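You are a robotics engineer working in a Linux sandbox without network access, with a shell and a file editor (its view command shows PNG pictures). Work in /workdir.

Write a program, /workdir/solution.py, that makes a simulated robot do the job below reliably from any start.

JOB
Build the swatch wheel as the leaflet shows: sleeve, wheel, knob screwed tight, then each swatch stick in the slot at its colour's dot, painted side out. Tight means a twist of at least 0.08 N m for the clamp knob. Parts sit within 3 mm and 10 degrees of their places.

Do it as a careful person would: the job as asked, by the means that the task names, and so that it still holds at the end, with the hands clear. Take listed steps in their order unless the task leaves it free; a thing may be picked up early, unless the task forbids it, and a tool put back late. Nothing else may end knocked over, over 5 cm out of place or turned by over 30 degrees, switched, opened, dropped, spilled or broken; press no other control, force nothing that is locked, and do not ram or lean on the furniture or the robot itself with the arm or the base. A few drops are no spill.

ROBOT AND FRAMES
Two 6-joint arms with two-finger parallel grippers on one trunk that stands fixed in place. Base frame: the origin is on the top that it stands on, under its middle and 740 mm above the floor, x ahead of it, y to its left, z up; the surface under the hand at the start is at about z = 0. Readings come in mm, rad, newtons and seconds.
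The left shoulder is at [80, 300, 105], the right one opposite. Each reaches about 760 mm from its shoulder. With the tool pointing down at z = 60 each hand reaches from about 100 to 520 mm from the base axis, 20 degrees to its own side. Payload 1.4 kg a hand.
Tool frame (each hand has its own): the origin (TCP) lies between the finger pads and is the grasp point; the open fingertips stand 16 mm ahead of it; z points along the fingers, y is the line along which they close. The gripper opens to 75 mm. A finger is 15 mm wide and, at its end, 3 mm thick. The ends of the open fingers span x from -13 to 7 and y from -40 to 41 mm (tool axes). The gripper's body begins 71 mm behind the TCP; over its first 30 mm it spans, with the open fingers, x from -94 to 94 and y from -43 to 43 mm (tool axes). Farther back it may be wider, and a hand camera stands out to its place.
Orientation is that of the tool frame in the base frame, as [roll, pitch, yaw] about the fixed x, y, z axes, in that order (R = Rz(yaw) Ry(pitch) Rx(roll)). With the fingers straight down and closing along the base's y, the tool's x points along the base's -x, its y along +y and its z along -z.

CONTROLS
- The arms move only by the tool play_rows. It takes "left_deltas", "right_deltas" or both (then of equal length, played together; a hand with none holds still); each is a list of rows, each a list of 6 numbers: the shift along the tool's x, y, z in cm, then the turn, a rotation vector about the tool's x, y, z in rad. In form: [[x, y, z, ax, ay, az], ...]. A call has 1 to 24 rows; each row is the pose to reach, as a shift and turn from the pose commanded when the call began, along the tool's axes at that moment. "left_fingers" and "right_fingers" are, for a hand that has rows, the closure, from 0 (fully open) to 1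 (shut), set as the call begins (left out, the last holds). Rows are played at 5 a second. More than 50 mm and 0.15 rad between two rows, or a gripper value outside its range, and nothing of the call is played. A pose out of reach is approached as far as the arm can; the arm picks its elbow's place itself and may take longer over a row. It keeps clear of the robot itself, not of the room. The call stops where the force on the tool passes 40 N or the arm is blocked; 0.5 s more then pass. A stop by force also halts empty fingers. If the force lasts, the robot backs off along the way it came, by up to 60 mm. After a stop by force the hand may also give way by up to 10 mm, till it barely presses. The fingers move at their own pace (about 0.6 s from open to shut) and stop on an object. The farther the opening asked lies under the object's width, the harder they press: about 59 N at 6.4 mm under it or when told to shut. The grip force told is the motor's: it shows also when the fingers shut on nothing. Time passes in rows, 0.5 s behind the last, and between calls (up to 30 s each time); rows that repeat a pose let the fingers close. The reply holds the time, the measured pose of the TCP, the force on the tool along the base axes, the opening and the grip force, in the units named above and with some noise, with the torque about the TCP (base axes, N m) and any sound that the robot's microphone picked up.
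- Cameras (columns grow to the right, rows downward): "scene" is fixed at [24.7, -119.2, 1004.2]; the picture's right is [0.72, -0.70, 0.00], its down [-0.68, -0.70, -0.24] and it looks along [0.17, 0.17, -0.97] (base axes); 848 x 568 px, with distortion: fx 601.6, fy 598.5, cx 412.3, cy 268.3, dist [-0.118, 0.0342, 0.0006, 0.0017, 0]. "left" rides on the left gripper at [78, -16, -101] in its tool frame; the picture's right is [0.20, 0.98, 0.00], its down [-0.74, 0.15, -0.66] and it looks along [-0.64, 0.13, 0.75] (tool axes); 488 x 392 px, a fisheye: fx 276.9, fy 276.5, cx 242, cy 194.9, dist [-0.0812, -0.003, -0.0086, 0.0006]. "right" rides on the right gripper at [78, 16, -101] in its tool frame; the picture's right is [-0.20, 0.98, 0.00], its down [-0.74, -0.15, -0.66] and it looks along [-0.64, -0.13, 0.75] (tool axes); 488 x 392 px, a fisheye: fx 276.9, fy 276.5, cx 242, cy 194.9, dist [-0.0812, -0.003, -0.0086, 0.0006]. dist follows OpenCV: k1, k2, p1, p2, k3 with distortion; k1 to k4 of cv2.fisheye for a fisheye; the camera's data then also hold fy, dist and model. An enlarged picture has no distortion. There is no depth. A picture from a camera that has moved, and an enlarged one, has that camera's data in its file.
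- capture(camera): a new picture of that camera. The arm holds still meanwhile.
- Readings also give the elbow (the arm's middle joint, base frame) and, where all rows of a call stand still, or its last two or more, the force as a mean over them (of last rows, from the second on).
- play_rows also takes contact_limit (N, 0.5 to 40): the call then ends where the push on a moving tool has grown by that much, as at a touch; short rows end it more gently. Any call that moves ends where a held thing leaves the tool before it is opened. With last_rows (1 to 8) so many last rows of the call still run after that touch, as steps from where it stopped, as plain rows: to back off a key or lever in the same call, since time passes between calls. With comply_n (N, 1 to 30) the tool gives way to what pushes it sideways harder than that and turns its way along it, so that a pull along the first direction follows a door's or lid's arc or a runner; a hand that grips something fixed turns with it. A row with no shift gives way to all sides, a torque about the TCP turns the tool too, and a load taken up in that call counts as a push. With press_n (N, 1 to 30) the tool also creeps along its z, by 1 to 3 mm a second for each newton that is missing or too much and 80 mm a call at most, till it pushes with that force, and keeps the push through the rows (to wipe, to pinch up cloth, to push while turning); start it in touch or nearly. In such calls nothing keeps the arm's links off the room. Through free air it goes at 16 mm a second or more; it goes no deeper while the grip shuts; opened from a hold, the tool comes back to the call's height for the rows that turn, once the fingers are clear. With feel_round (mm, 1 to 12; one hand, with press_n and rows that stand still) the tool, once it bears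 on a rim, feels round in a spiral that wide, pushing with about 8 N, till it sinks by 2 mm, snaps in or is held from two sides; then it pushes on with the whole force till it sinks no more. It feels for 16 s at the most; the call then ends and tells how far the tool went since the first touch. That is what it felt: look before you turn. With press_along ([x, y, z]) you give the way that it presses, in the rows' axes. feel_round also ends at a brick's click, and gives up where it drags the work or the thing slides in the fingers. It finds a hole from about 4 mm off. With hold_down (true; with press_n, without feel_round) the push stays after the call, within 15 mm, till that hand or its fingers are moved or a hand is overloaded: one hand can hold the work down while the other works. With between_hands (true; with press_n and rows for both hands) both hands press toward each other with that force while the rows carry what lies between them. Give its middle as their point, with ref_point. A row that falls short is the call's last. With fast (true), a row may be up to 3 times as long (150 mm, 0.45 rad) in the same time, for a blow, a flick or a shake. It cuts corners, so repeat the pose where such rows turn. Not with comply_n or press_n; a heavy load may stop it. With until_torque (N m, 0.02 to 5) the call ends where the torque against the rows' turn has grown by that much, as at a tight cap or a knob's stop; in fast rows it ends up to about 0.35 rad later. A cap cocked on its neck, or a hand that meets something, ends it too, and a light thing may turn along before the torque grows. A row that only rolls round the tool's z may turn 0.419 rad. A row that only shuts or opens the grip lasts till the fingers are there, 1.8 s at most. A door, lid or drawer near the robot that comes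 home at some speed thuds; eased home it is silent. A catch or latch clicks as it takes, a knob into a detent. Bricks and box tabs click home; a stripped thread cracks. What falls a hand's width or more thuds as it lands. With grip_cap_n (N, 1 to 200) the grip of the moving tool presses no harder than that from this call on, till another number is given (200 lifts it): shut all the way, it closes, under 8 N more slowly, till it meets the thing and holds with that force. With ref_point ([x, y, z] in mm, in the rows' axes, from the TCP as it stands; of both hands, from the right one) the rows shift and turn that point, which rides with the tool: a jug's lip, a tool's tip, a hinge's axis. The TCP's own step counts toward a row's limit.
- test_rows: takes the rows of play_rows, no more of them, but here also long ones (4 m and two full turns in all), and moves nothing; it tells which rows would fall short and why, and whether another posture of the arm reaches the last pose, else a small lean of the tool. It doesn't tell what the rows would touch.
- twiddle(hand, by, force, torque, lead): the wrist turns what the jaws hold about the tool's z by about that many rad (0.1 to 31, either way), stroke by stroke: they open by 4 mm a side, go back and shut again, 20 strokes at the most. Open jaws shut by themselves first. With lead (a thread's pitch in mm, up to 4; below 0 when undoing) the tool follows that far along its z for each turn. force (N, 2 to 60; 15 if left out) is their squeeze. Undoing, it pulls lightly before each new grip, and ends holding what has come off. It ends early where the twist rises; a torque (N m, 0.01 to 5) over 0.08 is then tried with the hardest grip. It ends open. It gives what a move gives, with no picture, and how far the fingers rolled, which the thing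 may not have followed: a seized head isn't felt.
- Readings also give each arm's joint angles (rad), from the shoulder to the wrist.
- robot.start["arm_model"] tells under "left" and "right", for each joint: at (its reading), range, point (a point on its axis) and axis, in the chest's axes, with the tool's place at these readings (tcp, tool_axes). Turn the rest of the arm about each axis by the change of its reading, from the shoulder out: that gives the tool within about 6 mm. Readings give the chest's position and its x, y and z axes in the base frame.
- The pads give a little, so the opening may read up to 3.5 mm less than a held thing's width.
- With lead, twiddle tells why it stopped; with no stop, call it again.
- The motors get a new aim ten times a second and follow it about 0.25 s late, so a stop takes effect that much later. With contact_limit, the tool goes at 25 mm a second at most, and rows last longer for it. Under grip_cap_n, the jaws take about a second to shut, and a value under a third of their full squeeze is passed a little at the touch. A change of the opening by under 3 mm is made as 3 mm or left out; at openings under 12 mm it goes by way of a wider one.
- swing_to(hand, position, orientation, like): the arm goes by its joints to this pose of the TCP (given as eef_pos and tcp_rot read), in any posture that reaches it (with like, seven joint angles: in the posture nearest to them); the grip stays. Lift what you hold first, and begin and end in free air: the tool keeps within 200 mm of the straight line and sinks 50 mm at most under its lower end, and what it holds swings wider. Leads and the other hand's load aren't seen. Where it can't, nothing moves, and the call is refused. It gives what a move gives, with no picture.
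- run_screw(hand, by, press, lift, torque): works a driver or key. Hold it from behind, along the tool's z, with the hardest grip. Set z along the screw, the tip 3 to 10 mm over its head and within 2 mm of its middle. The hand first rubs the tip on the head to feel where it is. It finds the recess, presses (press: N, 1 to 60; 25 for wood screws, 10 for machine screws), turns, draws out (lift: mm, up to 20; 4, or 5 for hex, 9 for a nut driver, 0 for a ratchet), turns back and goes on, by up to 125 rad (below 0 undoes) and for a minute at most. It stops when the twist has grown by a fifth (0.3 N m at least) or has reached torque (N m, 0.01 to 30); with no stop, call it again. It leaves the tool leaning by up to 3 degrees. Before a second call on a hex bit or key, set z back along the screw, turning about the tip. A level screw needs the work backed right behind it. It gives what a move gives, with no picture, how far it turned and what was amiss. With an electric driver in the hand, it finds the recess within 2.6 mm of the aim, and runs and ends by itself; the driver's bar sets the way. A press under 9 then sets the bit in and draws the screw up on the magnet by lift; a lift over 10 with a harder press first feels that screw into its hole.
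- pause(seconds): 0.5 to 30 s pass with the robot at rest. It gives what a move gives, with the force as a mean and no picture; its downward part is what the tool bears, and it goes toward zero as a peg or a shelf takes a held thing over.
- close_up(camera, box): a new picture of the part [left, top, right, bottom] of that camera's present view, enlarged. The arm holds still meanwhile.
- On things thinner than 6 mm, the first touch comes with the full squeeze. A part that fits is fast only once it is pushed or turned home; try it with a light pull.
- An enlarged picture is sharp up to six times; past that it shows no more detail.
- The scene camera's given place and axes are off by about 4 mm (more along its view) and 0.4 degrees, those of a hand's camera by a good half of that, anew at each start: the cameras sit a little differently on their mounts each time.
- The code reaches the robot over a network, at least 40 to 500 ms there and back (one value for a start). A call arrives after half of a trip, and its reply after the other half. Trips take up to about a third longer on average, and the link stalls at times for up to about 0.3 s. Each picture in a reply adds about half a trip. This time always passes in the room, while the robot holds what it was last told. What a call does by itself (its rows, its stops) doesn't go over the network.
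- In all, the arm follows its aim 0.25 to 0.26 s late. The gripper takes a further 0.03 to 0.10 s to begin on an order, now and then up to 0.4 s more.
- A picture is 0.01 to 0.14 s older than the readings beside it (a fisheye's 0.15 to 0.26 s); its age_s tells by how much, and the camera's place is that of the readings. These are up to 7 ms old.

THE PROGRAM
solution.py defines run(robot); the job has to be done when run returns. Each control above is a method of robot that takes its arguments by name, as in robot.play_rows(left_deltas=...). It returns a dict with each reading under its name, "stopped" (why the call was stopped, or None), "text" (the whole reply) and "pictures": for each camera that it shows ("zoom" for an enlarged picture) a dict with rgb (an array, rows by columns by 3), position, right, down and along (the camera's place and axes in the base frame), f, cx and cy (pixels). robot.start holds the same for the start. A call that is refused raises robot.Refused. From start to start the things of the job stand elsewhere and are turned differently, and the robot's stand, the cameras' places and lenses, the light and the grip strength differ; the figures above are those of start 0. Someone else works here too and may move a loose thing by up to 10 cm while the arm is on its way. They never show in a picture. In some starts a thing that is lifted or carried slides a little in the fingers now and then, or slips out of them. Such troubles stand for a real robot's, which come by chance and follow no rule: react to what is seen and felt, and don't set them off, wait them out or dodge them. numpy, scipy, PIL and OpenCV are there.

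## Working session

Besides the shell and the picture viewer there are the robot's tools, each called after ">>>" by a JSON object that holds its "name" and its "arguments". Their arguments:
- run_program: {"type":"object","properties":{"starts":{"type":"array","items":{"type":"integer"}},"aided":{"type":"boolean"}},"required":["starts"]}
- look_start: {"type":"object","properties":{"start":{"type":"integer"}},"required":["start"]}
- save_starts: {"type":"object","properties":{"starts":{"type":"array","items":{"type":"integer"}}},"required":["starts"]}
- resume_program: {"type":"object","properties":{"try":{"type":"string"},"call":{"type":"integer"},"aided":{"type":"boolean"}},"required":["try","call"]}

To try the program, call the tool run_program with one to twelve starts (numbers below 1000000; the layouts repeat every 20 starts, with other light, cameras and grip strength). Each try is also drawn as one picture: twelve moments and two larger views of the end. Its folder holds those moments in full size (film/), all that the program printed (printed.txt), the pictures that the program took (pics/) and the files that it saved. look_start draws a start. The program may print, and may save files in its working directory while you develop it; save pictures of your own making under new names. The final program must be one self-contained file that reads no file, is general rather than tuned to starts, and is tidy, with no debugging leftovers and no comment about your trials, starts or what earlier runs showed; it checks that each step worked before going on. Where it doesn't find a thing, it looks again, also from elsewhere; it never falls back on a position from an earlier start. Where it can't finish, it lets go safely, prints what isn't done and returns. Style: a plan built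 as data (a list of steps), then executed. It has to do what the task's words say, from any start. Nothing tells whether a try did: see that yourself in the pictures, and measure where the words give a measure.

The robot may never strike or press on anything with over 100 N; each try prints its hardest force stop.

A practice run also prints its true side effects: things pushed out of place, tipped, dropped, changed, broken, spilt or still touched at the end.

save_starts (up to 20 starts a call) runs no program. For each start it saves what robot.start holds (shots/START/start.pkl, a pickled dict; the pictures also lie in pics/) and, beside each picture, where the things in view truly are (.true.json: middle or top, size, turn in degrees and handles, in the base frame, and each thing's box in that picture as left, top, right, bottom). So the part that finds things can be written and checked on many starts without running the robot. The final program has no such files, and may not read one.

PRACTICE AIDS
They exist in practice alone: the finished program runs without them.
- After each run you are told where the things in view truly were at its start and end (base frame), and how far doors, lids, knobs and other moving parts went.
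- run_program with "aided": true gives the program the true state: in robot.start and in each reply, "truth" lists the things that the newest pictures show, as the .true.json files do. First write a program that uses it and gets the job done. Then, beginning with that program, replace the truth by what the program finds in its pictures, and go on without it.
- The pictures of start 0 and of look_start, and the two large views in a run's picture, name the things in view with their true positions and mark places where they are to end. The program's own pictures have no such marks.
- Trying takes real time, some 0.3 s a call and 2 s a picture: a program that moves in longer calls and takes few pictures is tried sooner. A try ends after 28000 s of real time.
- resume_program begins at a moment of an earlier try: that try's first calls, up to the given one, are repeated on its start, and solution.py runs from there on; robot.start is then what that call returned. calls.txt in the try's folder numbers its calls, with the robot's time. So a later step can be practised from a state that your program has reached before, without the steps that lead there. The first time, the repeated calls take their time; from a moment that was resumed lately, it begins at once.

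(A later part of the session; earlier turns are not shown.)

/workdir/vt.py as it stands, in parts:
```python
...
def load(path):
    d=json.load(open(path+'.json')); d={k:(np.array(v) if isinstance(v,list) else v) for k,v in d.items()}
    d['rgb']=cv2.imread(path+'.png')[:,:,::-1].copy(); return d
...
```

```bash
cd /workdir && sed -n 1260,1620p solution.py
```

```text
LOOKOUTS = [  # hand, middle of the view, azimuth and elevation of the eye, what is looked for
    ("left", (340, 210), 170, 62, ("wheel", "foot", "board")),
    ("left", (290, 110), 110, 62, ("wheel", "foot", "board")),
    ("right", (320, 130), 250, 55, ("wheel", "foot")),
    ("right", (350, -170), 180, 62, ("sleeve", "knob")),
]
HEAD, SHANK = (block([1.4], (-2.5, 0, 2.5), z) for z in ((50, 54, 58, 62, 66), (16, 20, 24)))  # points on a stick


def within(body, points):
    inner = apply(inv(body.pose), points)
    return np.min([solid.heights(inner).max(1) for solid in body.shape.solids], 0)


class Scout:
    """Finds the things on the table: at the start, and whenever one is not where it was."""

    def __init__(self, bench):
        self.bench = bench

    def ground(self, body, step, anywhere):
        """The points on which a body may rest: on the board, or else also on table, foot and wheel."""
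        bench = self.bench
        flat = block(np.arange(150, min(520, bench.leaflet), step), np.arange(-380, 420, step), [0])
        if not bench.board.known:
            return flat + BOARD_TOP * Z
        levels = [flat] if anywhere else []
        for support, top in ((bench.board, 0), (bench.foot, FOOT_TOP), (bench.wheel, DISC_TOP))[:3 if anywhere else 1]:
            if support.known:
                level = flat + (support.pose[2, 3] + top) * Z
                levels.append(level[within(support, level - 3 * Z) < 0])
        points = np.vstack(levels)
        for other in bench.things:
            if other.known and other is not body:
                points = points[within(other, points + 5 * Z) > 3]
        return points

    def recall(self, view, part):
        """Looks for a part in the seat that it has come from, and in the one that it was bound for."""
        haunts = part.haunts
        for seat in haunts:
            if seat.parent.known:
                part.rest(seat)
                if view.observe(part, 0.6):
                    return
        part.forget()
        part.haunts = haunts

    def spot(self, view, body, anywhere):
        """Looks for a body all over a picture. A wheel on the foot stands in for the foot."""
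        bench = self.bench
        marker, offset = (bench.wheel, bench.wheel.local) if bench.wheel.parent is body else (body, np.eye(4))
        step, upright, tumbled = STANCES[marker.name]
        points = self.ground(body, step, anywhere)
        seen = apply(inv(view.camera.pose), points)
        points = points[view.inside(view.pixels(seen), -100) & (norm(seen, axis=1) < (420 if anywhere else np.inf))]
        stances = np.vstack([upright, tumbled]) if anywhere else upright
        places = (shift(*points.T)[:, None] @ stances @ offset).reshape(-1, 4, 4)
        if anywhere and body is bench.wheel and bench.foot.known:
            places = np.vstack([places, bench.foot.pose @ propped()])
            places = places[seen_from(places, view.camera.pose[:3, 3])[:, 2] > 60]  # with the dots in sight
        for _ in range(4 if anywhere else 1):
            view.blank([other for other in bench.bodies if not {other, other.parent} & view.missed])
            place, score = view.search(marker, places, step, anywhere)
            view.blank([])
            if score < 0.12 or self.verify(view, body, marker, place, offset, anywhere):
                return
            places = places[norm((places - place)[:, :3, 3], axis=1) > 45]

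    def verify(self, view, body, marker, place, offset, anywhere):
        """Takes a body to be where the search has put its marker, if the marker's edges fit there."""
        bench, step = self.bench, STANCES[marker.name].step
        swing, tilt = np.array([step, 0.1]) / marker.shape.radius / DEG
        askew = anywhere and (place[2, 2] < 0.99 or body is bench.wheel)  # it may rest on another thing
        height, tilt = (5.0, 8.0) if askew else (0.15, tilt)
        cell = spread((step, step, height), (tilt, tilt, swing))
        body.attach(None, place @ inv(offset), cell * (8, 8, 1, 1, 1, 4), offset @ marker.level(place))
        if marker in (bench.foot, bench.wheel):
            nearer = view.fit(marker, inv(view.camera.pose) @ place, scatter(cell))[0]
            body.local = view.search(marker, place @ twist(nearer) @ turns(3), 2)[0] @ inv(offset)
        view.bodies = bench.bodies
        near = scatter(np.maximum(cell, spread(4, 3)), marker.level(place))
        if not view.observe(marker, 0.8 if body in (bench.board, *bench.sticks) else 0.6, near):
            body.forget()
        elif body is bench.board:
            bench.leaflet = min(bench.leaflet, body.pose[0, 3] + BOARD_SIZE[0] / 2)
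        return body.known

    def confirm(self, arm, part):
        """Looks at a part that has been found lying about from another side, and tells its turn by its paint."""
        sight = unit((arm.camera.pose - part.pose)[:3, 3])
        with suppress(Setback):
            self.bench.face(arm, part.points, lambda eyes: 8 * (eyes @ sight - 0.75) ** 2 + 1 - eyes @ part.up)
        view = self.bench.look(arm, part.points, part)
        if not view.observe(part, 0.6):
            part.forget()
        elif part is self.bench.wheel:
            part.attach(None, view.search(part, part.pose @ turns(30), 1)[0], spread(3, 3))
        elif part in self.bench.sticks:
            head, shank = (np.median(tone(view.colours_at(apply(part.pose, face))), 0) for face in (HEAD, SHANK))
            painted = norm(head - shank - tone(PAINTS[part.name]) + tone(BEIGE)) < norm(head - shank)
            if painted != (seen_from(part.pose, arm.camera.pose[:3, 3])[0] > 0):
                part.attach(None, part.pose @ spin(2, np.pi), spread(3, 3))

    def balance(self, arm, view):
        """Learns a camera's colour cast from the bare plastic of the wheel."""
        points = apply(self.bench.wheel.pose, circle(31, DISC_TOP, 48))
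        pixels = view.pixels(apply(inv(arm.camera.pose), points))
        clear = view.inside(pixels) & ~hidden(arm.camera.pose[:3, 3], points, view.bodies)
        if clear.sum() > 15:
            arm.cast = arm.cast * np.median(view.colours(pixels[clear]), axis=0) / PLASTIC

    def sweep(self, side, middle, azimuth, elevation, names, anywhere=False):
        """Looks from one place for those of these things that are missing."""
        bench = self.bench
        arm = bench.arms[side]
        patch = block(*np.add.outer(middle, (-70, 0, 70)), [BOARD_TOP])
        bench.face(arm, patch, from_about(azimuth, elevation), (260, 320, 380))
        view = bench.look(arm)
        for finger in arm.fingers:
            view.observe(finger, 0.7)
        for name in names:
            body = next(thing for thing in bench.things if thing.name == name)
            if body.local is None and anywhere:
                self.recall(view, body)
            if body.local is None:
                self.spot(view, body, anywhere)
                if anywhere and body.known:
                    self.confirm(arm, body)
        if "wheel" in names and bench.wheel in view.shown and not anywhere:
            self.balance(arm, view)

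    def find(self, body):
        """Looks for one thing from many places, first round where it was last seen."""
        last = body.points.mean(0) if len(body.points) else (330, 0)
        x, y = np.clip(last[:2], (200, -300), (430, 330))
        hands = [("left", 1), ("right", -1)][::1 if y > 0 else -1]
        places = [(hands[0][0], (x, y), 180, 65),
                  *((side, (x, y), sign * azimuth, 55) for azimuth in (110, 50) for side, sign in hands),
                  *((side, (300, sign * aside), 180, 65) for aside in (60, 230) for side, sign in hands)]
        for place in places:
            with suppress(Setback):
                self.sweep(*place, [body.name], isinstance(body, Part))
            if body.known:
                return
        raise Setback(f"the {body.name} is not to be seen")

    def survey(self):
        """Finds the board, the foot and the parts of the stack."""
        bench = self.bench
        for lookout in LOOKOUTS:
            with suppress(Setback):
                self.sweep(*lookout)
        for body in bench.things:
            if body.local is None and body not in bench.sticks:
                self.find(body)

    def read_racks(self):
        """Tells the sticks in the racks apart by their paint, judged against their bare shanks."""
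        bench, tones = self.bench, []
        for rack, arm in zip(bench.racks, bench.arms.values()):
            front = np.arctan2(rack.pose[1, 0], rack.pose[0, 0]) / DEG
            bench.face(arm, np.vstack([*apply(rack.pose @ RACK_SLOTS, HEAD), rack.points]), from_about(front, 39))
            view = bench.look(arm)
            if rack not in view.shown:
                bench.lose(bench.board)
                raise Setback("a rack is not where it should be")
            paint, bare = (tone(view.colours_at(apply(rack.pose @ RACK_SLOTS, face))) for face in (HEAD, SHANK))
            tones += list(np.median(paint, 1) - np.median(bare, (0, 1)))
        differences = tone(list(PAINTS.values()))[:, None] - tones
        misfits = norm((differences - differences.mean((0, 1))) / (0.3, 0.25, 0.25), axis=-1)
        sticks, slots = linear_sum_assignment(misfits ** 2)
        if misfits[sticks, slots].max() > 4:
            raise Setback("the colours of the sticks are not clear")
        for stick, slot in zip(sticks, slots):
            bench.sticks[stick].rest(bench.rack_seats[slot])

    def unseen(self, sticks):
        """Looks at the wheel from several sides. Gives those of these seated sticks that never show."""
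        bench, left = self.bench, set(sticks)
        for side, azimuth in (("left", 130), ("right", 230), ("left", 80), ("right", 280)):
            points = apply(bench.wheel.pose, rod(75, 0, 75, 8))
            with suppress(Setback):
                bench.face(bench.arms[side], points, from_about(azimuth, 45), (240, 300))
                view = bench.look(bench.arms[side], points)
                for stick in [stick for stick in sticks if stick in left and view.exposes(stick)]:
                    broadside = abs(unit(seen_from(stick.pose, view.camera.pose[:3, 3]))[0]) > 0.2
                    if broadside and view.observe(stick, 0.55):
                        left.remove(stick)
            if not left:
                break
        return left


# ----------------------------------------------------------------------------------------- planner

class Planner:
    """Chooses arm and grip for a part, and where to set it down between if no one grip will do."""

    LEG = 1.6  # the cost of carrying a part once more
    RELAY = 15.0  # the cost of laying it down elsewhere and finding it anew

    def __init__(self, bench):
        self.bench, self.arms = bench, list(bench.arms.values())

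    def effort(self, arm, part, seat, ways):
        """For each of a part's spins in a seat and each grip: how hard it is to work there."""
        tools = (seat.pose() @ part.spins[:, None] @ np.array([g.pose for g in ways])).reshape(-1, 4, 4)
        openings = np.tile([g.opening for g in ways], len(part.spins))
        angles = arm.aim(shift(0, 0, np.array([0, seat.depth + 12]))[:, None] @ tools)
        margin = arm.chain.margin(angles).min(0) / DEG - 1
        points = self.bench.obstacles(arm, [part], other_hand=False)
        points = points[norm(points - seat.pose()[:3, 3], axis=1) < 300]
        ground = min(BOARD_TOP, apply(seat.pose(), part.shape.points)[:, 2].min())
        room = np.zeros(len(tools))
        for opening in set(openings[margin > 1]):
            k = np.nonzero((margin > 1) & (openings == opening))[0]
            raised = (shift(0, 0, np.linspace(0, seat.depth + 20, 3))[:, None] @ tools[k]).reshape(-1, 4, 4)
            room[k] = self.bench.clearance(arm, raised, points, opening, False, ground).reshape(3, -1).min(0)
        reach = norm((seat.pose() - arm.chain.root)[:2, 3])
        cost = (2.5 / np.maximum(margin, 1) + 3 / np.maximum(room, 0.5) + (reach / 650) ** 4
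                + (angles[0, :, 5] / 5) ** 2 + arm.reluctance(angles[1]))
        return np.where(room > 0.5, cost, np.inf).reshape(len(part.spins), -1)

    def table(self, part, seat):
        """The least effort in a seat, for each arm and grip."""
        return np.array([self.effort(arm, part, seat, part.grips).min(0) for arm in self.arms])

    def free_spots(self, part, radius):
        """Places on the board with this much room round them."""
        board = self.bench.board
        points = self.bench.obstacles(self.arms[0], [part], other_hand=False)
        return [spot for spot in shift(*grid(np.arange(-60, 61, 40), np.arange(-240, 241, 60)))
                if (np.abs(spot[:2, 3]) + radius < BOARD_SIZE / 2).all()
                and norm((points - (board.pose @ spot)[:3, 3])[:, :2], axis=1).min() > radius + 20]

    def spare_seats(self, part):
        """Where a part may wait: a stick either way round in a free slot, others on the board."""
        bench = self.bench
        if part in bench.sticks:
            taken = [stick.pose[:3, 3] for stick in bench.sticks if stick.known and stick is not part]
            free = [seat for seat in bench.rack_seats + bench.wheel_seats
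                    if norm(taken - seat.pose()[:3, 3], axis=1).min() > 8]
            return [seat._replace(local=seat.local @ turn) for seat in free for turn in turns(180)]
        spots = self.free_spots(part, norm(part.shape.points[:, :2], axis=1).max())
        return [Seat(bench.board, spot @ turn, 0.0, 0.0)
                for spot in spots for turn in turns(360 if len(part.spins) > 1 else 60)]

    def prospects(self, part, goal, spare):
        """The seats to go by, the goal first, with their tables and the cost of going on from each."""
        seats = [goal] + (self.spare_seats(part) if spare else [])
        tables = np.array([self.table(part, seat) for seat in seats])
        liking = np.array([g.cost for g in part.grips])
        legs = (tables[:, None] + tables + liking).min((2, 3)) + self.LEG
        legs += np.array([[self.LEG * (seat.parent in self.bench.racks)] for seat in seats])  # hard to aim at
        values = np.r_[0, np.full(len(seats) - 1, np.inf)]
        for _ in range(2):
            values = np.minimum(values, (legs + values).min(1))
        return seats, tables + liking, values

    def onward(self, part, goal, spare):
        """For each arm and grip, the cost of bringing a part that is held so to its goal."""
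        _, tables, values = self.prospects(part, goal, spare)
        return (tables + values[:, None, None]).min(0)

    def choose_grip(self, part, goal):
        """The arm, the spin of the part and the grip with which to take it from where it is."""
        here = part.seat if part.seat and part.sunk else Seat(part, np.eye(4), 0.0, 0.0)
        efforts = np.array([self.effort(arm, part, here, part.grips) for arm in self.arms])
        efforts += self.bench.whim(efforts.shape)
        costs = efforts + self.onward(part, goal, False)[:, None]
        if costs.min() > 1.8 * self.LEG:
            relays = np.array([self.RELAY + grip.cost for grip in part.grips]) + (np.inf if part.sunk else 0)
            costs = efforts + np.minimum(self.onward(part, goal, True), relays)[:, None]
        if not np.isfinite(costs.min()):
            raise Setback(f"no grip on the {part.name} leads to its place")
        arm, turn, grip = np.unravel_index(np.argmin(costs), costs.shape)
        return self.arms[arm], part.spins[turn], part.grips[grip]

    def choose_seat(self, arm, part, goal):
        """Where to take a part as it now lies in the hand, and its spin there; None if nowhere will do."""
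        grip = part.grip._replace(pose=inv(part.local))
        for spare in (False, True):
            seats, _, values = self.prospects(part, goal, True) if spare else ([goal], None, np.zeros(1))
            costs = np.array([self.effort(arm, part, seat, [grip])[:, 0] for seat in seats]) + values[:, None]
            costs += self.bench.whim(costs.shape)
            if costs.min() < 1.8 * self.LEG:
                break
        seat, turn = np.unravel_index(np.argmin(costs), costs.shape)
        return (seats[seat], part.spins[turn]) if np.isfinite(costs.min()) else None

    def choose_spot(self, arm, part, goal):
        """The tool pose that lays a part on the board as it is tilted in the hand, handy to take up again."""
        bench = self.bench
        bottom = np.r_[part.points.mean(0)[:2], min(body.points[:, 2].min() for body in arm.bodies) - 1]
        spots = bench.board.pose @ np.reshape(self.free_spots(part, part.shape.radius), (-1, 1, 4, 4))
        tools = (spots @ turns(30) @ shift(*-bottom) @ arm.tool.pose).reshape(-1, 4, 4)
        room = bench.clearance(arm, tools, bench.obstacles(arm, other_hand=False), part.grip.opening)
        ease = np.minimum(arm.chain.margin(arm.aim(tools)) / DEG, 4 * room)
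        if ease.max(initial=0) < 2:
            raise Setback(f"there is no room to lay the {part.name} down")
        tools = bench.random.permutation(tools[ease > ease.max() / 2])[:60]
        seats = [Seat(bench.board, local, 0.0, 0.0) for local in inv(bench.board.pose) @ tools @ part.local]
        costs = np.array([self.table(part, seat) for seat in seats]) + self.onward(part, goal, True)
        return tools[np.argmin(costs.min((1, 2)))]

    def choose_stroke(self, knob, seat):
        """The arm and grip that turn a knob farthest in one call, and the knob's spins along that stroke."""
        spins, strokes = turns(7.5), []
        for arm in self.arms:
            for grip in knob.grips:
                angles = arm.aim(seat.pose() @ spins @ grip.pose)
                order = np.argsort(angles[:, 5])
                for run in np.split(order, np.nonzero(arm.chain.margin(angles[order]) < 4 * DEG)[0]):
                    spare = max(0, len(run) - 25) // 2
                    strokes.append((len(run) - 20 * grip.cost, arm, grip, spins[run[1 + spare:][:24]]))
        return max(strokes, key=lambda stroke: stroke[0])[1:]


# --------------------------------------------------------------------------------------------- job

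HOVER = 32.0  # how far above its goal a hand stops to look
AIMS = [shift(x, y) @ spin(2, degrees * DEG) for x, y, degrees in (  # tried in turn at the mouth of a seat
    (0, 0, 0), (0, 0, 0), (1, 0, 0), (-1, 0, 0), (0, 1.3, 0), (0, -1.3, 0), (0, 0, 4), (0, 0, -4))]
SEATING_TWIST = 0.15  # N m; a stroke on the knob ends here
PROOF_TWIST = 0.22  # N m as read: the 0.08 that are asked, the wrist's friction and a margin
TRIES = 8  # for each step of the plan


class Placing(namedtuple("Placing", "arm part seat spun")):
    """A part in a hand, on its way into a seat."""

    def tool(self, height, aside=np.eye(4)):
        return self.seat.pose(height) @ aside @ self.spun @ inv(self.part.local)

    def aloft(self):
        """The pose over the seat in which the part is measured: as high as it likes, or as the arm gets."""
        tools = self.tool(self.seat.depth + np.linspace(Part.loft, self.part.loft, 5))
        return tools[max(np.nonzero(self.arm.chain.margin(self.arm.aim(tools)) > 0)[0], default=0)]

    def approach(self, aside):
        """The pose over the seat from which a nod of the shoulder leads to its mouth."""
        arm, seat = self.arm, self.seat
        return arm.tools(arm.nodded(arm.aim(self.tool(seat.mouth, aside)), seat.mouth - seat.depth - 4))

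    @property
    def height(self):
        return seen_from(self.seat.pose(), self.part.pose[:3, 3])[2]


class Job:
    """The steps of the plan, and the handling of the parts that they are made of."""

    def __init__(self, robot):
        self.bench = bench = Bench(robot)
        self.scout, self.planner = Scout(bench), Planner(bench)
        stack = {"sleeve": (FOOT_TOP, POST_SHOULDER), "wheel": (FOOT_TOP + SLEEVE_HEIGHT, POST_SHOULDER),
                 "knob": (THREAD_START, POST_TOP - 2)}
        self.goals = {name: Seat(bench.foot, shift(0, 0, z), POST_TOP - z, mouth - z)
                      for name, (z, mouth) in stack.items()}
        self.goals.update(zip(PAINTS, bench.wheel_seats))
```

```bash
cd /workdir && sed -n 1620,1950p solution.py
```

```text
        self.goals.update(zip(PAINTS, bench.wheel_seats))
        self.tight = False
        for stick, seat in zip(bench.sticks, bench.rack_seats):
            stick.rest(seat)  # in any order, until their colours are read

    # ----------------------------------------------------------------------------------- handling

    def see(self, hands, part, seat=None):
        """Takes enlarged pictures of a part and its seat. Gives the bodies that any shows, and that any misses."""
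        bench, shown, missed = self.bench, set(), set()
        supports = {seat.parent} if seat and seat.depth else set()
        points = np.vstack([body.points for body in (part, *supports)])
        views = [bench.look(hand, points, part) for hand in hands]
        if bench.holder(part):
            follow_slide([view for view in views if view.exposes(part)], part)
        for view in views:
            if view.exposes(part) or part in shown or not bench.holder(part):
                view.observe(part)
            shown, missed = shown | view.shown, missed | view.missed
        if bench.wheel.parent in supports:
            supports.add(bench.wheel)
        if supports & missed - {part} and not supports & shown:
            bench.lose(bench.board, bench.foot)
            raise Setback(f"the {seat.parent.name} is not where it was")
        return shown, missed

    def let_go(self, arm, seat=None, spun=np.eye(4)):
        """Opens the fingers. The part is then in this seat, or else has to be looked for."""
        part, arm.held = arm.held, None
        if seat:
            part.rest(seat, spun)
        else:
            self.bench.lose(part)
        arm.set_fingers(part.grip.opening)
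        arm.drag.fade(0)

    def rise(self, arm, height):
        """Lifts a hand, and its part so far clear of the seat. A part that sticks must not lift the board."""
        start, part = arm.tool.pose, arm.held
        sunk = part.sunk if part else 0.0
        if sunk > 4:
            arm.glide(shift(0, 0, 14) @ start, 4, free=False)
            if arm.tool.pose[2, 3] < start[2, 3] + 7:
                self.let_go(arm)
                raise Setback(f"the {part.name} sticks")
        arm.glide(shift(0, 0, sunk + height) @ start, 7, free=not sunk)

    def pick(self, part, goal):
        bench, seat = self.bench, part.seat if part.sunk else None
        arm, spun, grip = self.planner.choose_grip(part, goal)

        def target():
            """A part that leans in its slot is gripped square to the slot, or it would jam there."""
            tool = part.pose @ spun @ grip.pose
            square = seat.pose() @ spun @ grip.pose if seat else tool
            return square @ shift(*seen_from(square, tool[:3, 3]) * (1, 0, 1))

        bench.park(bench.other(arm))
        bench.travel(arm, shift(*HOVER * part.up) @ target(), grip.opening)
        for tolerance in (1.0, 0.7):
            if not seat:
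                part.doubt(spread((2, 2, 0), (0, 0, 3)), part.level(part.pose))
            if part in self.see([arm], part, seat)[1] and not seat:
                bench.lose(part)
                raise Setback(f"the {part.name} is not where it was")
            arm.settle(target(), np.zeros(3), tolerance, 3)
        offset = untwist(inv(arm.tool.pose) @ part.pose @ spun @ grip.pose) * (1, 0, 1, 0, 1, 0)
        arm.held, part.grip, part.seat = part, grip, None
        part.attach(arm.tool, twist(offset) @ inv(spun @ grip.pose), spread(0.4, 0.3))
        part.doubt(grip.slip(1, 2), inv(part.local))
        arm.set_fingers(0, grip_cap_n=200)
        if not max(1, grip.width - 5) < arm.width < grip.width + 5:
            self.let_go(arm)
            raise Setback(f"the fingers have missed the {part.name}")
        arm.drag.fade(0)
        self.rise(arm, HOVER - 10)

    def watch(self, placing):
        """Brings the other hand's camera to see part and seat from aside. Gives the hands that look, best first."""
        bench, (arm, part, seat, _) = self.bench, placing
        watcher, tip = bench.other(arm), part.pose[:3, 3]
        sight = unit(arm.camera.pose[:3, 3] - tip)

        def dislike(eyes):
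            """Best is a view square to that of the part's own camera, with the board behind the part."""
            backdrop = apply(inv(bench.board.pose), tip - eyes * (tip[2] + 15 - BOARD_TOP) / eyes[:, 2:].clip(0.1))
            astray = (np.abs(backdrop[:, :2]) > BOARD_SIZE / 2).any(1)
            return 2 * (eyes @ sight) ** 2 + 4 * (eyes[:, 2] - 0.5) ** 2 + 0.7 * astray

        points = np.vstack([apply(seat.pose(seat.depth), circle(7, 6, 4)), apply(part.pose, rod(7, -9, -2, 4))])
        busy = np.vstack([arm.angles, arm.aim(placing.tool(np.linspace(0, seat.depth + 30, 3)))])
        try:
            bench.travel(watcher, bench.viewpoint(watcher, points, dislike, (240, 290, 340, 390), busy), Arm.FULL_WIDTH)
        except Setback:
            bench.park(watcher)
            return [arm]
        return [watcher, arm]

    def measure(self, placing, hands, may_hide=False):
        """Sees how a part lies in the hand and to its seat. In the last tries one camera's word will do."""
        arm, part, seat, _ = placing
        shown, missed = self.see(hands, part, seat)
        if self.bench.setbacks >= TRIES // 2:
            missed -= shown
        if arm.width < 1 or part in missed or not (part in shown or may_hide):
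            raise Setback(f"the {part.name} does not show in the hand")
        if np.isinf(self.planner.effort(arm, part, seat, [part.grip._replace(pose=inv(part.local))]).min()):
            raise Setback(f"the {part.name} has slid in the fingers")

    def insert(self, placing, hands, aside):
        """Aims a part at its seat and lowers it. Tells whether it has gone in."""
        arm, part, seat, _ = placing
        if seat.depth:
            arm.settle(placing.approach(aside), part.local[:3, 3], 1.2, 2)
            self.measure(placing, hands, may_hide=True)
            arm.settle(placing.approach(aside), part.local[:3, 3], 0.3)
            drop = placing.height - seat.mouth + 11
            arm.steer(np.linspace(arm.angles, arm.nodded(arm.angles, drop), int(drop / 3) + 1)[1:], False)
        for height in np.linspace(seat.mouth - 11, -2, max(2, int(np.ceil(seat.mouth / 25)) + 1))[1:]:
            if seat.mouth > 20 and placing.height > height + 35:
                break
            arm.glide(placing.tool(height), 4, free=False)
        self.bench.jostle()
        return placing.height < max(seat.mouth - 7, 3)

    def centre_wheel(self, placing):
        """Eases the wheel back toward the middle of its play, by the stick that is held in it."""
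        wheel = self.bench.wheel
        angle = np.clip(untwist(wheel.local)[5], -3 * DEG, 3 * DEG)
        if abs(angle) > 1.5 * DEG:
            placing.arm.glide(placing.tool(-1, shift(0, -1.3 * angle * SLOT_RADIUS)), 2, free=False)
            wheel.local = wheel.local @ spin(2, -0.7 * angle)
            self.bench.jostle(2)

    def put(self, arm, goal):
        """Takes the part in a hand to its goal, or to a seat from where another grip will."""
        bench, part = self.bench, arm.held
        choice = self.planner.choose_seat(arm, part, goal)
        if not choice:
            return self.lay_down(arm)
        placing, seat = Placing(arm, part, *choice), choice[0]
        part.haunts[1:] = [seat]
        bench.park(bench.other(arm))
        bench.travel(arm, placing.aloft())
        hands = self.watch(placing) if seat.depth else [arm]
        for aside in AIMS:
            part.doubt(part.grip.slip(1.5, 3), inv(part.local))
            self.measure(placing, hands)
            if self.insert(placing, hands, aside):
                break
            self.rise(arm, part.loft)
            arm.tool.doubt(2 * arm.SLACK)
        else:
            raise Setback(f"the {part.name} does not go in")
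        if seat is goal and seat.parent is bench.wheel:
            self.centre_wheel(placing)
        self.let_go(arm, *choice)
        self.rise(arm, HOVER + 5)
        if part not in self.see(hands, part, seat)[0]:
            bench.lose(part)

    def lay_down(self, arm):
        """Lowers a part onto a free spot of the board, or at the last try right where it is, and lets go."""
        bench = self.bench
        if bench.setbacks < TRIES - 1:
            tool = self.planner.choose_spot(arm, arm.held, self.goals[arm.held.name])
            bench.park(bench.other(arm))
            bench.travel(arm, shift(0, 0, HOVER) @ tool)
        else:
            tools = shift(0, 0, -np.arange(0, 600, 2)) @ arm.tool.pose
            tool = tools[np.argmax(bench.clearance(arm, tools, bench.obstacles(arm)) < 4)]
        arm.glide(tool, 4, free=False)
        self.let_go(arm)
        self.rise(arm, HOVER + 25)

    def wind(self, arm, axis, tools):
        """Turns the knob in the fingers through one stroke. Tells whether it has borne the proof twist."""
        try:
            arm.steer(arm.aim(tools), False, until_torque=SEATING_TWIST)
        except Stop:
            for _ in range(30):
                step = arm.aim(axis @ spin(2, -1.3 * DEG) @ inv(axis) @ arm.tool.pose) - arm.aim(arm.tool.pose)
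                if arm.chain.margin(arm.angles + step) < 2 * DEG:
                    break
                arm.play(np.tile(arm.origin + step, (4, 1)), grip_cap_n=35)
                if arm.readings[f"{arm.side}_torque"][2] > PROOF_TWIST:
                    return True
        return False

    def recover(self):
        """After a setback: opens fingers that hold nothing, and lifts the hands out of the work."""
        bench = self.bench
        for arm in bench.arms.values():
            arm.sent = None
            if arm.held and arm.width < 1:
                self.let_go(arm)
            elif not arm.held and not arm.opening:
                arm.set_fingers(arm.width + 25)
            with suppress(Setback):
                if arm.held and arm.held.sunk:
                    self.rise(arm, 15)
            if bench.clearance(arm, arm.tool.pose[None], bench.obstacles(arm))[0] < 20:
                self.rise(arm, HOVER + 5)

    # -------------------------------------------------------------------------------------- steps

    def survey(self):
        self.scout.survey()
        self.scout.read_racks()

    def fit(self, name):
        """Brings a part to its place, from wherever it is."""
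        bench, part, goal = self.bench, self.bench.parts[name], self.goals[name]
        for _ in range(10):
            if not (bench.board.known and bench.foot.known):
                self.scout.survey()
            elif bench.holder(part):
                self.put(bench.holder(part), goal)
            elif not part.known:
                self.scout.find(part)
            elif part.seat is not goal:
                self.pick(part, goal)
            else:
                return
        raise Setback(f"the {name} does not stay in its place")

    def tighten(self, name):
        """Screws the knob down, stroke by stroke, until it sits on the hub and bears the proof twist."""
        self.fit(name)
        bench, knob = self.bench, self.bench.parts[name]
        home = Seat(bench.foot, shift(0, 0, bench.wheel.local[2, 3] + HUB_TOP - 0.7), 0.0, 0.0)
        arm, grip, stroke = self.planner.choose_stroke(knob, home)
        knob.attach(bench.foot, shift(0, 0, knob.local[2, 3]), spread((0.4, 0.4, 1.5), 0.5))
        bench.park(bench.other(arm))
        bench.travel(arm, shift(0, 0, HOVER) @ home.pose() @ stroke[0] @ grip.pose, grip.opening)
        proved = False
        for _ in range(int(1.5 * 2 * np.pi * THREAD_TURNS / (7.5 * DEG * len(stroke)))):
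            self.see([arm], knob, self.goals[name])
            self.tight = proved and seen_from(home.pose(), knob.pose[:3, 3])[2] < 1.7
            if self.tight:
                return self.rise(arm, HOVER + 5)
            tools = home.pose() @ stroke @ grip.pose
            arm.settle(tools[0], np.zeros(3), 0.7, 2)
            arm.set_fingers(0, 9, grip_cap_n=20)
            if abs(arm.width - grip.width) > 4:
                bench.lose(knob)
                raise Setback("the fingers have missed the knob")
            proved = self.wind(arm, home.pose(), shift(0, 0, -2) @ tools[1:])
            arm.set_fingers(grip.opening)
            arm.regain_command()
            back = arm.aim(tools)
            arm.steer(back[np.abs(back[:, 5] - arm.angles[5]).argmin()::-1], True)
            knob.doubt(spread((0.1, 0.1, 0.7), 0.1))
            bench.jostle()
        raise Setback("the knob does not get tight")

    def inspect(self):
        """Looks whether every stick still stands in its slot. One that does not counts as lost."""
        bench = self.bench
        seated = [stick for stick in bench.sticks if stick.known and stick.seat is self.goals[stick.name]]
        for stick in seated:
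            stick.rest(stick.seat)
        bench.lose(*self.scout.unseen(seated))

    def empty_hands(self):
        for arm in self.bench.arms.values():
            if arm.held:
                if not self.bench.board.known:
                    self.scout.survey()
                self.lay_down(arm)

    def withdraw(self):
        self.empty_hands()
        for arm in self.bench.arms.values():
            self.bench.park(arm)

    def attempt(self, action, *subject):
        """Carries out a step, and begins it anew after each setback. Tells whether it has worked."""
        for arm in self.bench.arms.values():
            arm.barred.clear()
        for setbacks in range(TRIES):
            self.bench.setbacks = setbacks
            try:
                if setbacks:
                    self.recover()
                action(self, *subject)
                return True
            except Exception as setback:
                print(f"{' '.join([action.__name__, *subject])}: {setback}")
        with suppress(Exception):
            self.recover()
        return False

    def undone(self):
        loose = [name for name, part in self.bench.parts.items() if part.seat is not self.goals[name]]
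        return [f"{name} not fitted" for name in loose] + ([] if self.tight else ["knob not tight"])


# -------------------------------------------------------------------------------------------- plan

Step = namedtuple("Step", "action subject vital")  # nothing more is built once a vital step has failed
STICKS = ("pink", "purple", "blue", "teal", "grey", "white", "black", "brown", "green", "yellow", "orange", "red")

PLAN = [
    Step(Job.survey, (), True),
    Step(Job.fit, ("sleeve",), True),
    Step(Job.fit, ("wheel",), True),
    Step(Job.fit, ("knob",), True),
    Step(Job.tighten, ("knob",), True),
    *(Step(Job.fit, (colour,), False) for colour in STICKS),
    Step(Job.inspect, (), False),
    *(Step(Job.fit, (colour,), False) for colour in STICKS),  # those that the inspection has not found in place
]


def run(robot):
    job = Job(robot)
    for step in PLAN:
        if not job.attempt(step.action, *step.subject):
            if step.vital or not job.attempt(Job.empty_hands):
                break
    job.attempt(Job.withdraw)
    undone = job.undone()
    print(f"Not done: {', '.join(undone)}." if undone else "The swatch wheel is built.")
```

```bash
cd /workdir && cp solution.py bak/solution_final_a.py && cp -r src bak/src_029 && md5sum solution.py
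```

```text
ef0ba904adc2337f95f05e9588fe9302  solution.py
```

>>> {"name": "run_program", "arguments": {"starts": [211,212,213,214,215,216]}}

```text
start 211: the program ran to its end; ended at 1202 s after 609 calls; force stops 0; side effects: none; picture: runs/029_start211/film.png
truly, at the start (base frame, mm): spacer sleeve middle [391.0, -134.0, 33.0], turned -12.0 degrees; slotted wheel middle [365.0, 235.0, 25.0], turned -70.0 degrees; orange swatch stick middle [227.0, -160.0, 45.0], turned -90.0 degrees; yellow swatch stick middle [227.0, 288.0, 45.0], turned -90.0 degrees; green swatch stick middle [227.0, -228.0, 45.0], turned -90.0 degrees; teal swatch stick middle [227.0, 220.0, 45.0], turned -90.0 degrees; blue swatch stick middle [227.0, -92.0, 45.0], turned -90.0 degrees; purple swatch stick middle [227.0, -262.0, 45.0], turned -90.0 degrees; pink swatch stick middle [227.0, 322.0, 45.0], turned -90.0 degrees; brown swatch stick middle [227.0, -194.0, 45.0], turned -90.0 degrees; black swatch stick middle [227.0, 254.0, 45.0], turned -90.0 degrees; white swatch stick middle [227.0, -126.0, 45.0], turned -90.0 degrees; grey swatch stick middle [227.0, 186.0, 45.0], turned -90.0 degrees; clamp knob middle [389.0, -245.0, 17.0], turned 39.0 degrees; green parts board middle [330.0, 30.0, 10.0], turned -90.0 degrees; swatch wheel foot middle [295.0, 30.0, 63.0], turned -90.0 degrees
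truly, at the end (base frame, mm): spacer sleeve middle [295.0, 30.0, 47.0], turned -28.0 degrees; slotted wheel middle [295.0, 30.0, 89.0], turned -90.0 degrees; red swatch stick middle [233.0, 30.0, 112.0], turned -91.0 degrees; orange swatch stick middle [241.0, -1.0, 112.0], turned -57.0 degrees; yellow swatch stick middle [265.0, -23.0, 112.0], turned -32.0 degrees; green swatch stick middle [295.0, -34.0, 112.0], turned 0.0 degrees; teal swatch stick middle [325.0, -21.0, 112.0], turned 30.0 degrees; blue swatch stick middle [351.0, -2.0, 112.0], turned 60.0 degrees; purple swatch stick middle [360.0, 30.0, 112.0], turned 90.0 degrees; pink swatch stick middle [351.0, 63.0, 112.0], turned 120.0 degrees; brown swatch stick middle [325.0, 81.0, 112.0], turned 150.0 degrees; black swatch stick middle [295.0, 95.0, 112.0], turned 180.0 degrees; white swatch stick middle [263.0, 86.0, 112.0], turned -150.0 degrees; grey swatch stick middle [239.0, 63.0, 112.0], turned -120.0 degrees; clamp knob middle [295.0, 30.0, 114.0], turned 71.0 degrees; swatch wheel foot middle [295.0, 30.0, 63.0], turned -90.0 degrees
fit purple: the purple does not show in the hand
fit orange: the orange does not show in the hand
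The swatch wheel is built.

start 212: the program ran to its end; ended at 1083 s after 604 calls; force stops 0; side effects: none; picture: runs/029_start212/film.png
truly, at the start (base frame, mm): spacer sleeve middle [337.0, -147.0, 33.0], turned -51.0 degrees; slotted wheel middle [331.0, 244.0, 25.0], turned -102.0 degrees; red swatch stick middle [227.0, 152.0, 45.0], turned -90.0 degrees; orange swatch stick middle [227.0, -160.0, 45.0], turned -90.0 degrees; yellow swatch stick middle [227.0, 288.0, 45.0], turned -90.0 degrees; green swatch stick middle [227.0, -228.0, 45.0], turned -90.0 degrees; teal swatch stick middle [227.0, 220.0, 45.0], turned -90.0 degrees; blue swatch stick middle [227.0, -92.0, 45.0], turned -90.0 degrees; purple swatch stick middle [227.0, -262.0, 45.0], turned -90.0 degrees; pink swatch stick middle [227.0, 322.0, 45.0], turned -90.0 degrees; brown swatch stick middle [227.0, -194.0, 45.0], turned -90.0 degrees; black swatch stick middle [227.0, 254.0, 45.0], turned -90.0 degrees; white swatch stick middle [227.0, -126.0, 45.0], turned -90.0 degrees; grey swatch stick middle [227.0, 186.0, 45.0], turned -90.0 degrees; clamp knob middle [360.0, -205.0, 17.0], turned -90.0 degrees; swatch wheel leaflet middle [589.0, 105.0, 133.0], turned -92.0 degrees
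truly, at the end (base frame, mm): spacer sleeve middle [295.0, 30.0, 47.0], turned -82.0 degrees; slotted wheel middle [295.0, 30.0, 89.0], turned -91.0 degrees; red swatch stick middle [232.0, 30.0, 112.0], turned -90.0 degrees; orange swatch stick middle [241.0, -1.0, 112.0], turned -64.0 degrees; yellow swatch stick middle [265.0, -22.0, 112.0], turned -31.0 degrees; green swatch stick middle [295.0, -36.0, 112.0], turned -1.0 degrees; teal swatch stick middle [327.0, -27.0, 112.0], turned 29.0 degrees; blue swatch stick middle [351.0, -3.0, 112.0], turned 59.0 degrees; purple swatch stick middle [360.0, 29.0, 112.0], turned 89.0 degrees; pink swatch stick middle [352.0, 62.0, 112.0], turned 119.0 degrees; brown swatch stick middle [326.0, 82.0, 112.0], turned 152.0 degrees; black swatch stick middle [295.0, 95.0, 112.0], turned 179.0 degrees; white swatch stick middle [266.0, 81.0, 112.0], turned -151.0 degrees; grey swatch stick middle [244.0, 60.0, 112.0], turned -121.0 degrees; clamp knob middle [295.0, 30.0, 114.0], turned -91.0 degrees; swatch wheel foot middle [295.0, 30.0, 63.0], turned -90.0 degrees
The swatch wheel is built.

start 213: the program ran to its end; ended at 944 s after 607 calls; force stops 0; side effects: none; picture: runs/029_start213/film.png
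truly, at the start (base frame, mm): spacer sleeve middle [357.0, -161.0, 33.0], turned 98.0 degrees; slotted wheel middle [375.0, 209.0, 25.0], turned -175.0 degrees; orange swatch stick middle [227.0, -160.0, 45.0], turned -90.0 degrees; yellow swatch stick middle [227.0, 288.0, 45.0], turned -90.0 degrees; green swatch stick middle [227.0, -228.0, 45.0], turned -90.0 degrees; teal swatch stick middle [227.0, 220.0, 45.0], turned -90.0 degrees; blue swatch stick middle [227.0, -92.0, 45.0], turned -90.0 degrees; purple swatch stick middle [227.0, -262.0, 45.0], turned -90.0 degrees; pink swatch stick middle [227.0, 322.0, 45.0], turned -90.0 degrees; brown swatch stick middle [227.0, -194.0, 45.0], turned -90.0 degrees; black swatch stick middle [227.0, 254.0, 45.0], turned -90.0 degrees; white swatch stick middle [227.0, -126.0, 45.0], turned -90.0 degrees; grey swatch stick middle [227.0, 186.0, 45.0], turned -90.0 degrees; clamp knob middle [360.0, -205.0, 17.0], turned -90.0 degrees; green parts board middle [330.0, 30.0, 10.0], turned -90.0 degrees; swatch wheel foot middle [295.0, 30.0, 63.0], turned -90.0 degrees
truly, at the end (base frame, mm): spacer sleeve middle [295.0, 30.0, 47.0], turned 67.0 degrees; slotted wheel middle [295.0, 30.0, 89.0], turned -90.0 degrees; red swatch stick middle [231.0, 30.0, 112.0], turned -92.0 degrees; orange swatch stick middle [242.0, 0.0, 112.0], turned -58.0 degrees; yellow swatch stick middle [263.0, -24.0, 112.0], turned -30.0 degrees; green swatch stick middle [294.0, -33.0, 112.0], turned 0.0 degrees; teal swatch stick middle [324.0, -22.0, 112.0], turned 30.0 degrees; blue swatch stick middle [346.0, 0.0, 112.0], turned 60.0 degrees; purple swatch stick middle [354.0, 30.0, 112.0], turned 90.0 degrees; pink swatch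 stick middle [351.0, 62.0, 112.0], turned 120.0 degrees; brown swatch stick middle [325.0, 82.0, 112.0], turned 150.0 degrees; black swatch stick middle [295.0, 95.0, 112.0], turned 180.0 degrees; white swatch stick middle [265.0, 81.0, 112.0], turned -150.0 degrees; grey swatch stick middle [243.0, 60.0, 112.0], turned -120.0 degrees; clamp knob middle [295.0, 30.0, 114.0], turned -47.0 degrees; swatch wheel foot middle [295.0, 30.0, 63.0], turned -90.0 degrees
fit purple: the purple has slid in the fingers
The swatch wheel is built.

start 214: the program ran to its end; ended at 943 s after 612 calls; force stops 0; side effects: none; picture: runs/029_start214/film.png
truly, at the start (base frame, mm): spacer sleeve middle [332.0, -127.0, 33.0], turned 29.0 degrees; slotted wheel middle [365.0, 235.0, 25.0], turned -70.0 degrees; red swatch stick middle [227.0, 152.0, 45.0], turned -90.0 degrees; orange swatch stick middle [227.0, -160.0, 45.0], turned -90.0 degrees; yellow swatch stick middle [227.0, 288.0, 45.0], turned -90.0 degrees; green swatch stick middle [227.0, -228.0, 45.0], turned -90.0 degrees; teal swatch stick middle [227.0, 220.0, 45.0], turned -90.0 degrees; blue swatch stick middle [227.0, -92.0, 45.0], turned -90.0 degrees; purple swatch stick middle [227.0, -262.0, 45.0], turned -90.0 degrees; pink swatch stick middle [227.0, 322.0, 45.0], turned -90.0 degrees; brown swatch stick middle [227.0, -194.0, 45.0], turned -90.0 degrees; black swatch stick middle [227.0, 254.0, 45.0], turned -90.0 degrees; white swatch stick middle [227.0, -126.0, 45.0], turned -90.0 degrees; grey swatch stick middle [227.0, 186.0, 45.0], turned -90.0 degrees; clamp knob middle [328.0, -221.0, 17.0], turned 138.0 degrees; green parts board middle [330.0, 30.0, 10.0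], turned -90.0 degrees
truly, at the end (base frame, mm): spacer sleeve middle [295.0, 31.0, 47.0], turned 0.0 degrees; slotted wheel middle [295.0, 30.0, 89.0], turned -93.0 degrees; red swatch stick middle [233.0, 33.0, 112.0], turned -96.0 degrees; orange swatch stick middle [240.0, 2.0, 112.0], turned -60.0 degrees; yellow swatch stick middle [262.0, -20.0, 112.0], turned -33.0 degrees; green swatch stick middle [292.0, -31.0, 112.0], turned -4.0 degrees; teal swatch stick middle [322.0, -22.0, 112.0], turned 27.0 degrees; blue swatch stick middle [348.0, -3.0, 112.0], turned 56.0 degrees; purple swatch stick middle [354.0, 28.0, 112.0], turned 87.0 degrees; pink swatch stick middle [348.0, 58.0, 112.0], turned 117.0 degrees; brown swatch stick middle [329.0, 83.0, 112.0], turned 150.0 degrees; black swatch stick middle [298.0, 91.0, 112.0], turned 177.0 degrees; white swatch stick middle [268.0, 83.0, 112.0], turned -153.0 degrees; grey swatch stick middle [240.0, 65.0, 112.0], turned -123.0 degrees; clamp knob middle [295.0, 30.0, 114.0], turned 170.0 degrees; swatch wheel foot middle [295.0, 30.0, 63.0], turned -90.0 degrees
The swatch wheel is built.

start 215: the program ran to its end; ended at 1213 s after 578 calls; force stops 0; side effects: none; picture: runs/029_start215/film.png
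truly, at the start (base frame, mm): spacer sleeve middle [406.0, -98.0, 33.0], turned 37.0 degrees; slotted wheel middle [371.0, 250.0, 25.0], turned -64.0 degrees; orange swatch stick middle [227.0, -160.0, 45.0], turned -90.0 degrees; yellow swatch stick middle [227.0, 288.0, 45.0], turned -90.0 degrees; green swatch stick middle [227.0, -228.0, 45.0], turned -90.0 degrees; teal swatch stick middle [227.0, 220.0, 45.0], turned -90.0 degrees; blue swatch stick middle [227.0, -92.0, 45.0], turned -90.0 degrees; purple swatch stick middle [227.0, -262.0, 45.0], turned -90.0 degrees; pink swatch stick middle [227.0, 322.0, 45.0], turned -90.0 degrees; brown swatch stick middle [227.0, -194.0, 45.0], turned -90.0 degrees; black swatch stick middle [227.0, 254.0, 45.0], turned -90.0 degrees; white swatch stick middle [227.0, -126.0, 45.0], turned -90.0 degrees; grey swatch stick middle [227.0, 186.0, 45.0], turned -90.0 degrees; clamp knob middle [379.0, -235.0, 17.0], turned -56.0 degrees; green parts board middle [330.0, 30.0, 10.0], turned -90.0 degrees; swatch wheel foot middle [295.0, 30.0, 63.0], turned -90.0 degrees
truly, at the end (base frame, mm): spacer sleeve middle [295.0, 30.0, 47.0], turned 38.0 degrees; slotted wheel middle [295.0, 30.0, 89.0], turned -92.0 degrees; red swatch stick middle [233.0, 32.0, 112.0], turned -94.0 degrees; orange swatch stick middle [237.0, 0.0, 112.0], turned -62.0 degrees; yellow swatch stick middle [260.0, -25.0, 112.0], turned -32.0 degrees; green swatch stick middle [292.0, -30.0, 112.0], turned -2.0 degrees; teal swatch stick middle [322.0, -23.0, 112.0], turned 28.0 degrees; blue swatch stick middle [348.0, -3.0, 112.0], turned 56.0 degrees; purple swatch stick middle [354.0, 28.0, 112.0], turned 88.0 degrees; pink swatch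 stick middle [347.0, 57.0, 112.0], turned 118.0 degrees; brown swatch stick middle [327.0, 80.0, 112.0], turned 148.0 degrees; black swatch stick middle [297.0, 89.0, 112.0], turned 178.0 degrees; white swatch stick middle [267.0, 82.0, 112.0], turned -152.0 degrees; grey swatch stick middle [240.0, 65.0, 112.0], turned -122.0 degrees; clamp knob middle [295.0, 30.0, 114.0], turned -10.0 degrees; swatch wheel foot middle [295.0, 30.0, 63.0], turned -90.0 degrees
The swatch wheel is built.

start 216: the program ran to its end; ended at 976 s after 620 calls; force stops 0; side effects: none; picture: runs/029_start216/film.png
truly, at the start (base frame, mm): spacer sleeve middle [393.0, -158.0, 33.0], turned 159.0 degrees; slotted wheel middle [325.0, 246.0, 25.0], turned 178.0 degrees; orange swatch stick middle [227.0, -160.0, 45.0], turned -90.0 degrees; yellow swatch stick middle [227.0, 288.0, 45.0], turned -90.0 degrees; green swatch stick middle [227.0, -228.0, 45.0], turned -90.0 degrees; teal swatch stick middle [227.0, 220.0, 45.0], turned -90.0 degrees; blue swatch stick middle [227.0, -92.0, 45.0], turned -90.0 degrees; purple swatch stick middle [227.0, -262.0, 45.0], turned -90.0 degrees; pink swatch stick middle [227.0, 322.0, 45.0], turned -90.0 degrees; brown swatch stick middle [227.0, -194.0, 45.0], turned -90.0 degrees; black swatch stick middle [227.0, 254.0, 45.0], turned -90.0 degrees; white swatch stick middle [227.0, -126.0, 45.0], turned -90.0 degrees; clamp knob middle [360.0, -205.0, 17.0], turned -90.0 degrees; swatch wheel leaflet middle [576.0, -70.0, 133.0], turned -90.0 degrees; green parts board middle [330.0, 30.0, 10.0], turned -90.0 degrees; swatch wheel foot middle [295.0, 30.0, 63.0], turned -90.0 degrees
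truly, at the end (base frame, mm): spacer sleeve middle [294.0, 30.0, 47.0], turned 157.0 degrees; slotted wheel middle [295.0, 30.0, 89.0], turned -91.0 degrees; red swatch stick middle [233.0, 31.0, 112.0], turned -93.0 degrees; orange swatch stick middle [240.0, -1.0, 112.0], turned -62.0 degrees; yellow swatch stick middle [264.0, -21.0, 112.0], turned -31.0 degrees; green swatch stick middle [294.0, -29.0, 112.0], turned -1.0 degrees; teal swatch stick middle [324.0, -22.0, 112.0], turned 29.0 degrees; blue swatch stick middle [346.0, 0.0, 112.0], turned 59.0 degrees; purple swatch stick middle [355.0, 29.0, 112.0], turned 89.0 degrees; pink swatch stick middle [352.0, 62.0, 112.0], turned 119.0 degrees; brown swatch stick middle [326.0, 81.0, 112.0], turned 149.0 degrees; black swatch stick middle [296.0, 95.0, 112.0], turned 179.0 degrees; white swatch stick middle [266.0, 82.0, 112.0], turned -151.0 degrees; grey swatch stick middle [244.0, 61.0, 112.0], turned -121.0 degrees; clamp knob middle [295.0, 30.0, 114.0], turned -78.0 degrees; swatch wheel foot middle [295.0, 30.0, 63.0], turned -90.0 degrees
fit wheel: the wheel does not show in the hand
fit wheel: the wheel does not show in the hand
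fit wheel: the wheel does not show in the hand
fit wheel: the wheel does not show in the hand
The swatch wheel is built.
```

```bash
cd /workdir && md5sum solution.py && ls runs/029_start212 && tail -5 runs/029_start212/calls.txt | cut -c1-250 && ls shots | head -30 && ls shots/0 shots/0/pics && python3 - <<'E'
import json,glob
f=sorted(glob.glob('/workdir/shots/0/**/*.true.json',recursive=True))
print(f)
d=json.load(open(f[0]))
print(json.dumps(d)[:1800])
E
```

```text
ef0ba904adc2337f95f05e9588fe9302  solution.py
calls.txt
film
film.png
pics
printed.txt
solution.py
600 1071.9 s close_up
601 1075.7 s play_rows
602 1078.9 s play_rows
603 1079.2 s close_up
604 1082.7 s play_rows
0
1
10
11
12
13
14
15
16
17
18
19
2
3
4
5
6
7
8
9
shots/0:
pics
start.pkl

shots/0/pics:
000_left.json
000_left.png
000_left.true.json
000_right.json
000_right.png
000_right.true.json
000_scene.json
000_scene.png
000_scene.true.json
['/workdir/shots/0/pics/000_left.true.json', '/workdir/shots/0/pics/000_right.true.json', '/workdir/shots/0/pics/000_scene.true.json']
{"time_s": 0.0, "things": [{"name": "spacer sleeve", "centre": [328.0, -103.0, 33.0], "size": [20.0, 20.0, 50.0], "yaw": 95.0, "tilt": 0, "foot_top_z": [8.0, 58.0]}, {"name": "slotted wheel", "centre": [390.0, 219.0, 25.0], "size": [152.0, 152.0, 33.0], "yaw": -2.0, "tilt": 0, "foot_top_z": [8.0, 41.0], "box": [51, -16, 242, 167]}, {"name": "red swatch stick", "centre": [227.0, 152.0, 45.0], "size": [16.0, 4.0, 74.0], "yaw": -90.0, "tilt": 2, "foot_top_z": [8.0, 82.0]}, {"name": "orange swatch stick", "centre": [227.0, -160.0, 45.0], "size": [16.0, 4.0, 74.0], "yaw": -90.0, "tilt": 2, "foot_top_z": [8.0, 82.0]}, {"name": "yellow swatch stick", "centre": [227.0, 288.0, 45.0], "size": [16.0, 4.0, 74.0], "yaw": -90.0, "tilt": 2, "foot_top_z":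 [8.0, 82.0], "box": [260, -79, 280, -73]}, {"name": "green swatch stick", "centre": [227.0, -228.0, 45.0], "size": [16.0, 4.0, 74.0], "yaw": -90.0, "tilt": 2, "foot_top_z": [8.0, 82.0]}, {"name": "teal swatch stick", "centre": [227.0, 220.0, 45.0], "size": [16.0, 4.0, 74.0], "yaw": -90.0, "tilt": 2, "foot_top_z": [8.0, 82.0]}, {"name": "blue swatch stick", "centre": [227.0, -92.0, 45.0], "size": [16.0, 4.0, 74.0], "yaw": -90.0, "tilt": 2, "foot_top_z": [8.0, 82.0]}, {"name": "purple swatch stick", "centre": [227.0, -262.0, 45.0], "size": [16.0, 4.0, 74.0], "yaw": -90.0, "tilt": 2, "foot_top_z": [8.0, 82.0]}, {"name": "pink swatch stick", "centre": [227.0, 322.0, 45.0], "size": [16.0, 4.0, 74.0], "yaw": -90.0, "tilt": 2, "foot_top_z": [8.0, 82.0], "box": [300, -74, 339, -57]}, {"name": "brown swatch stick", "centre": [227.0, -194.0, 45.0], "size": [16.0, 4.0, 74.0], "yaw": -90.0, "tilt": 2, "foot_top_z": [8.0, 82.0]}, {"name": "black swatch stick", "centre": [227.0, 254.0, 45.0], "size": [16.0, 4.0, 74.0], "yaw": -90.0, "tilt": 2, "foo
```

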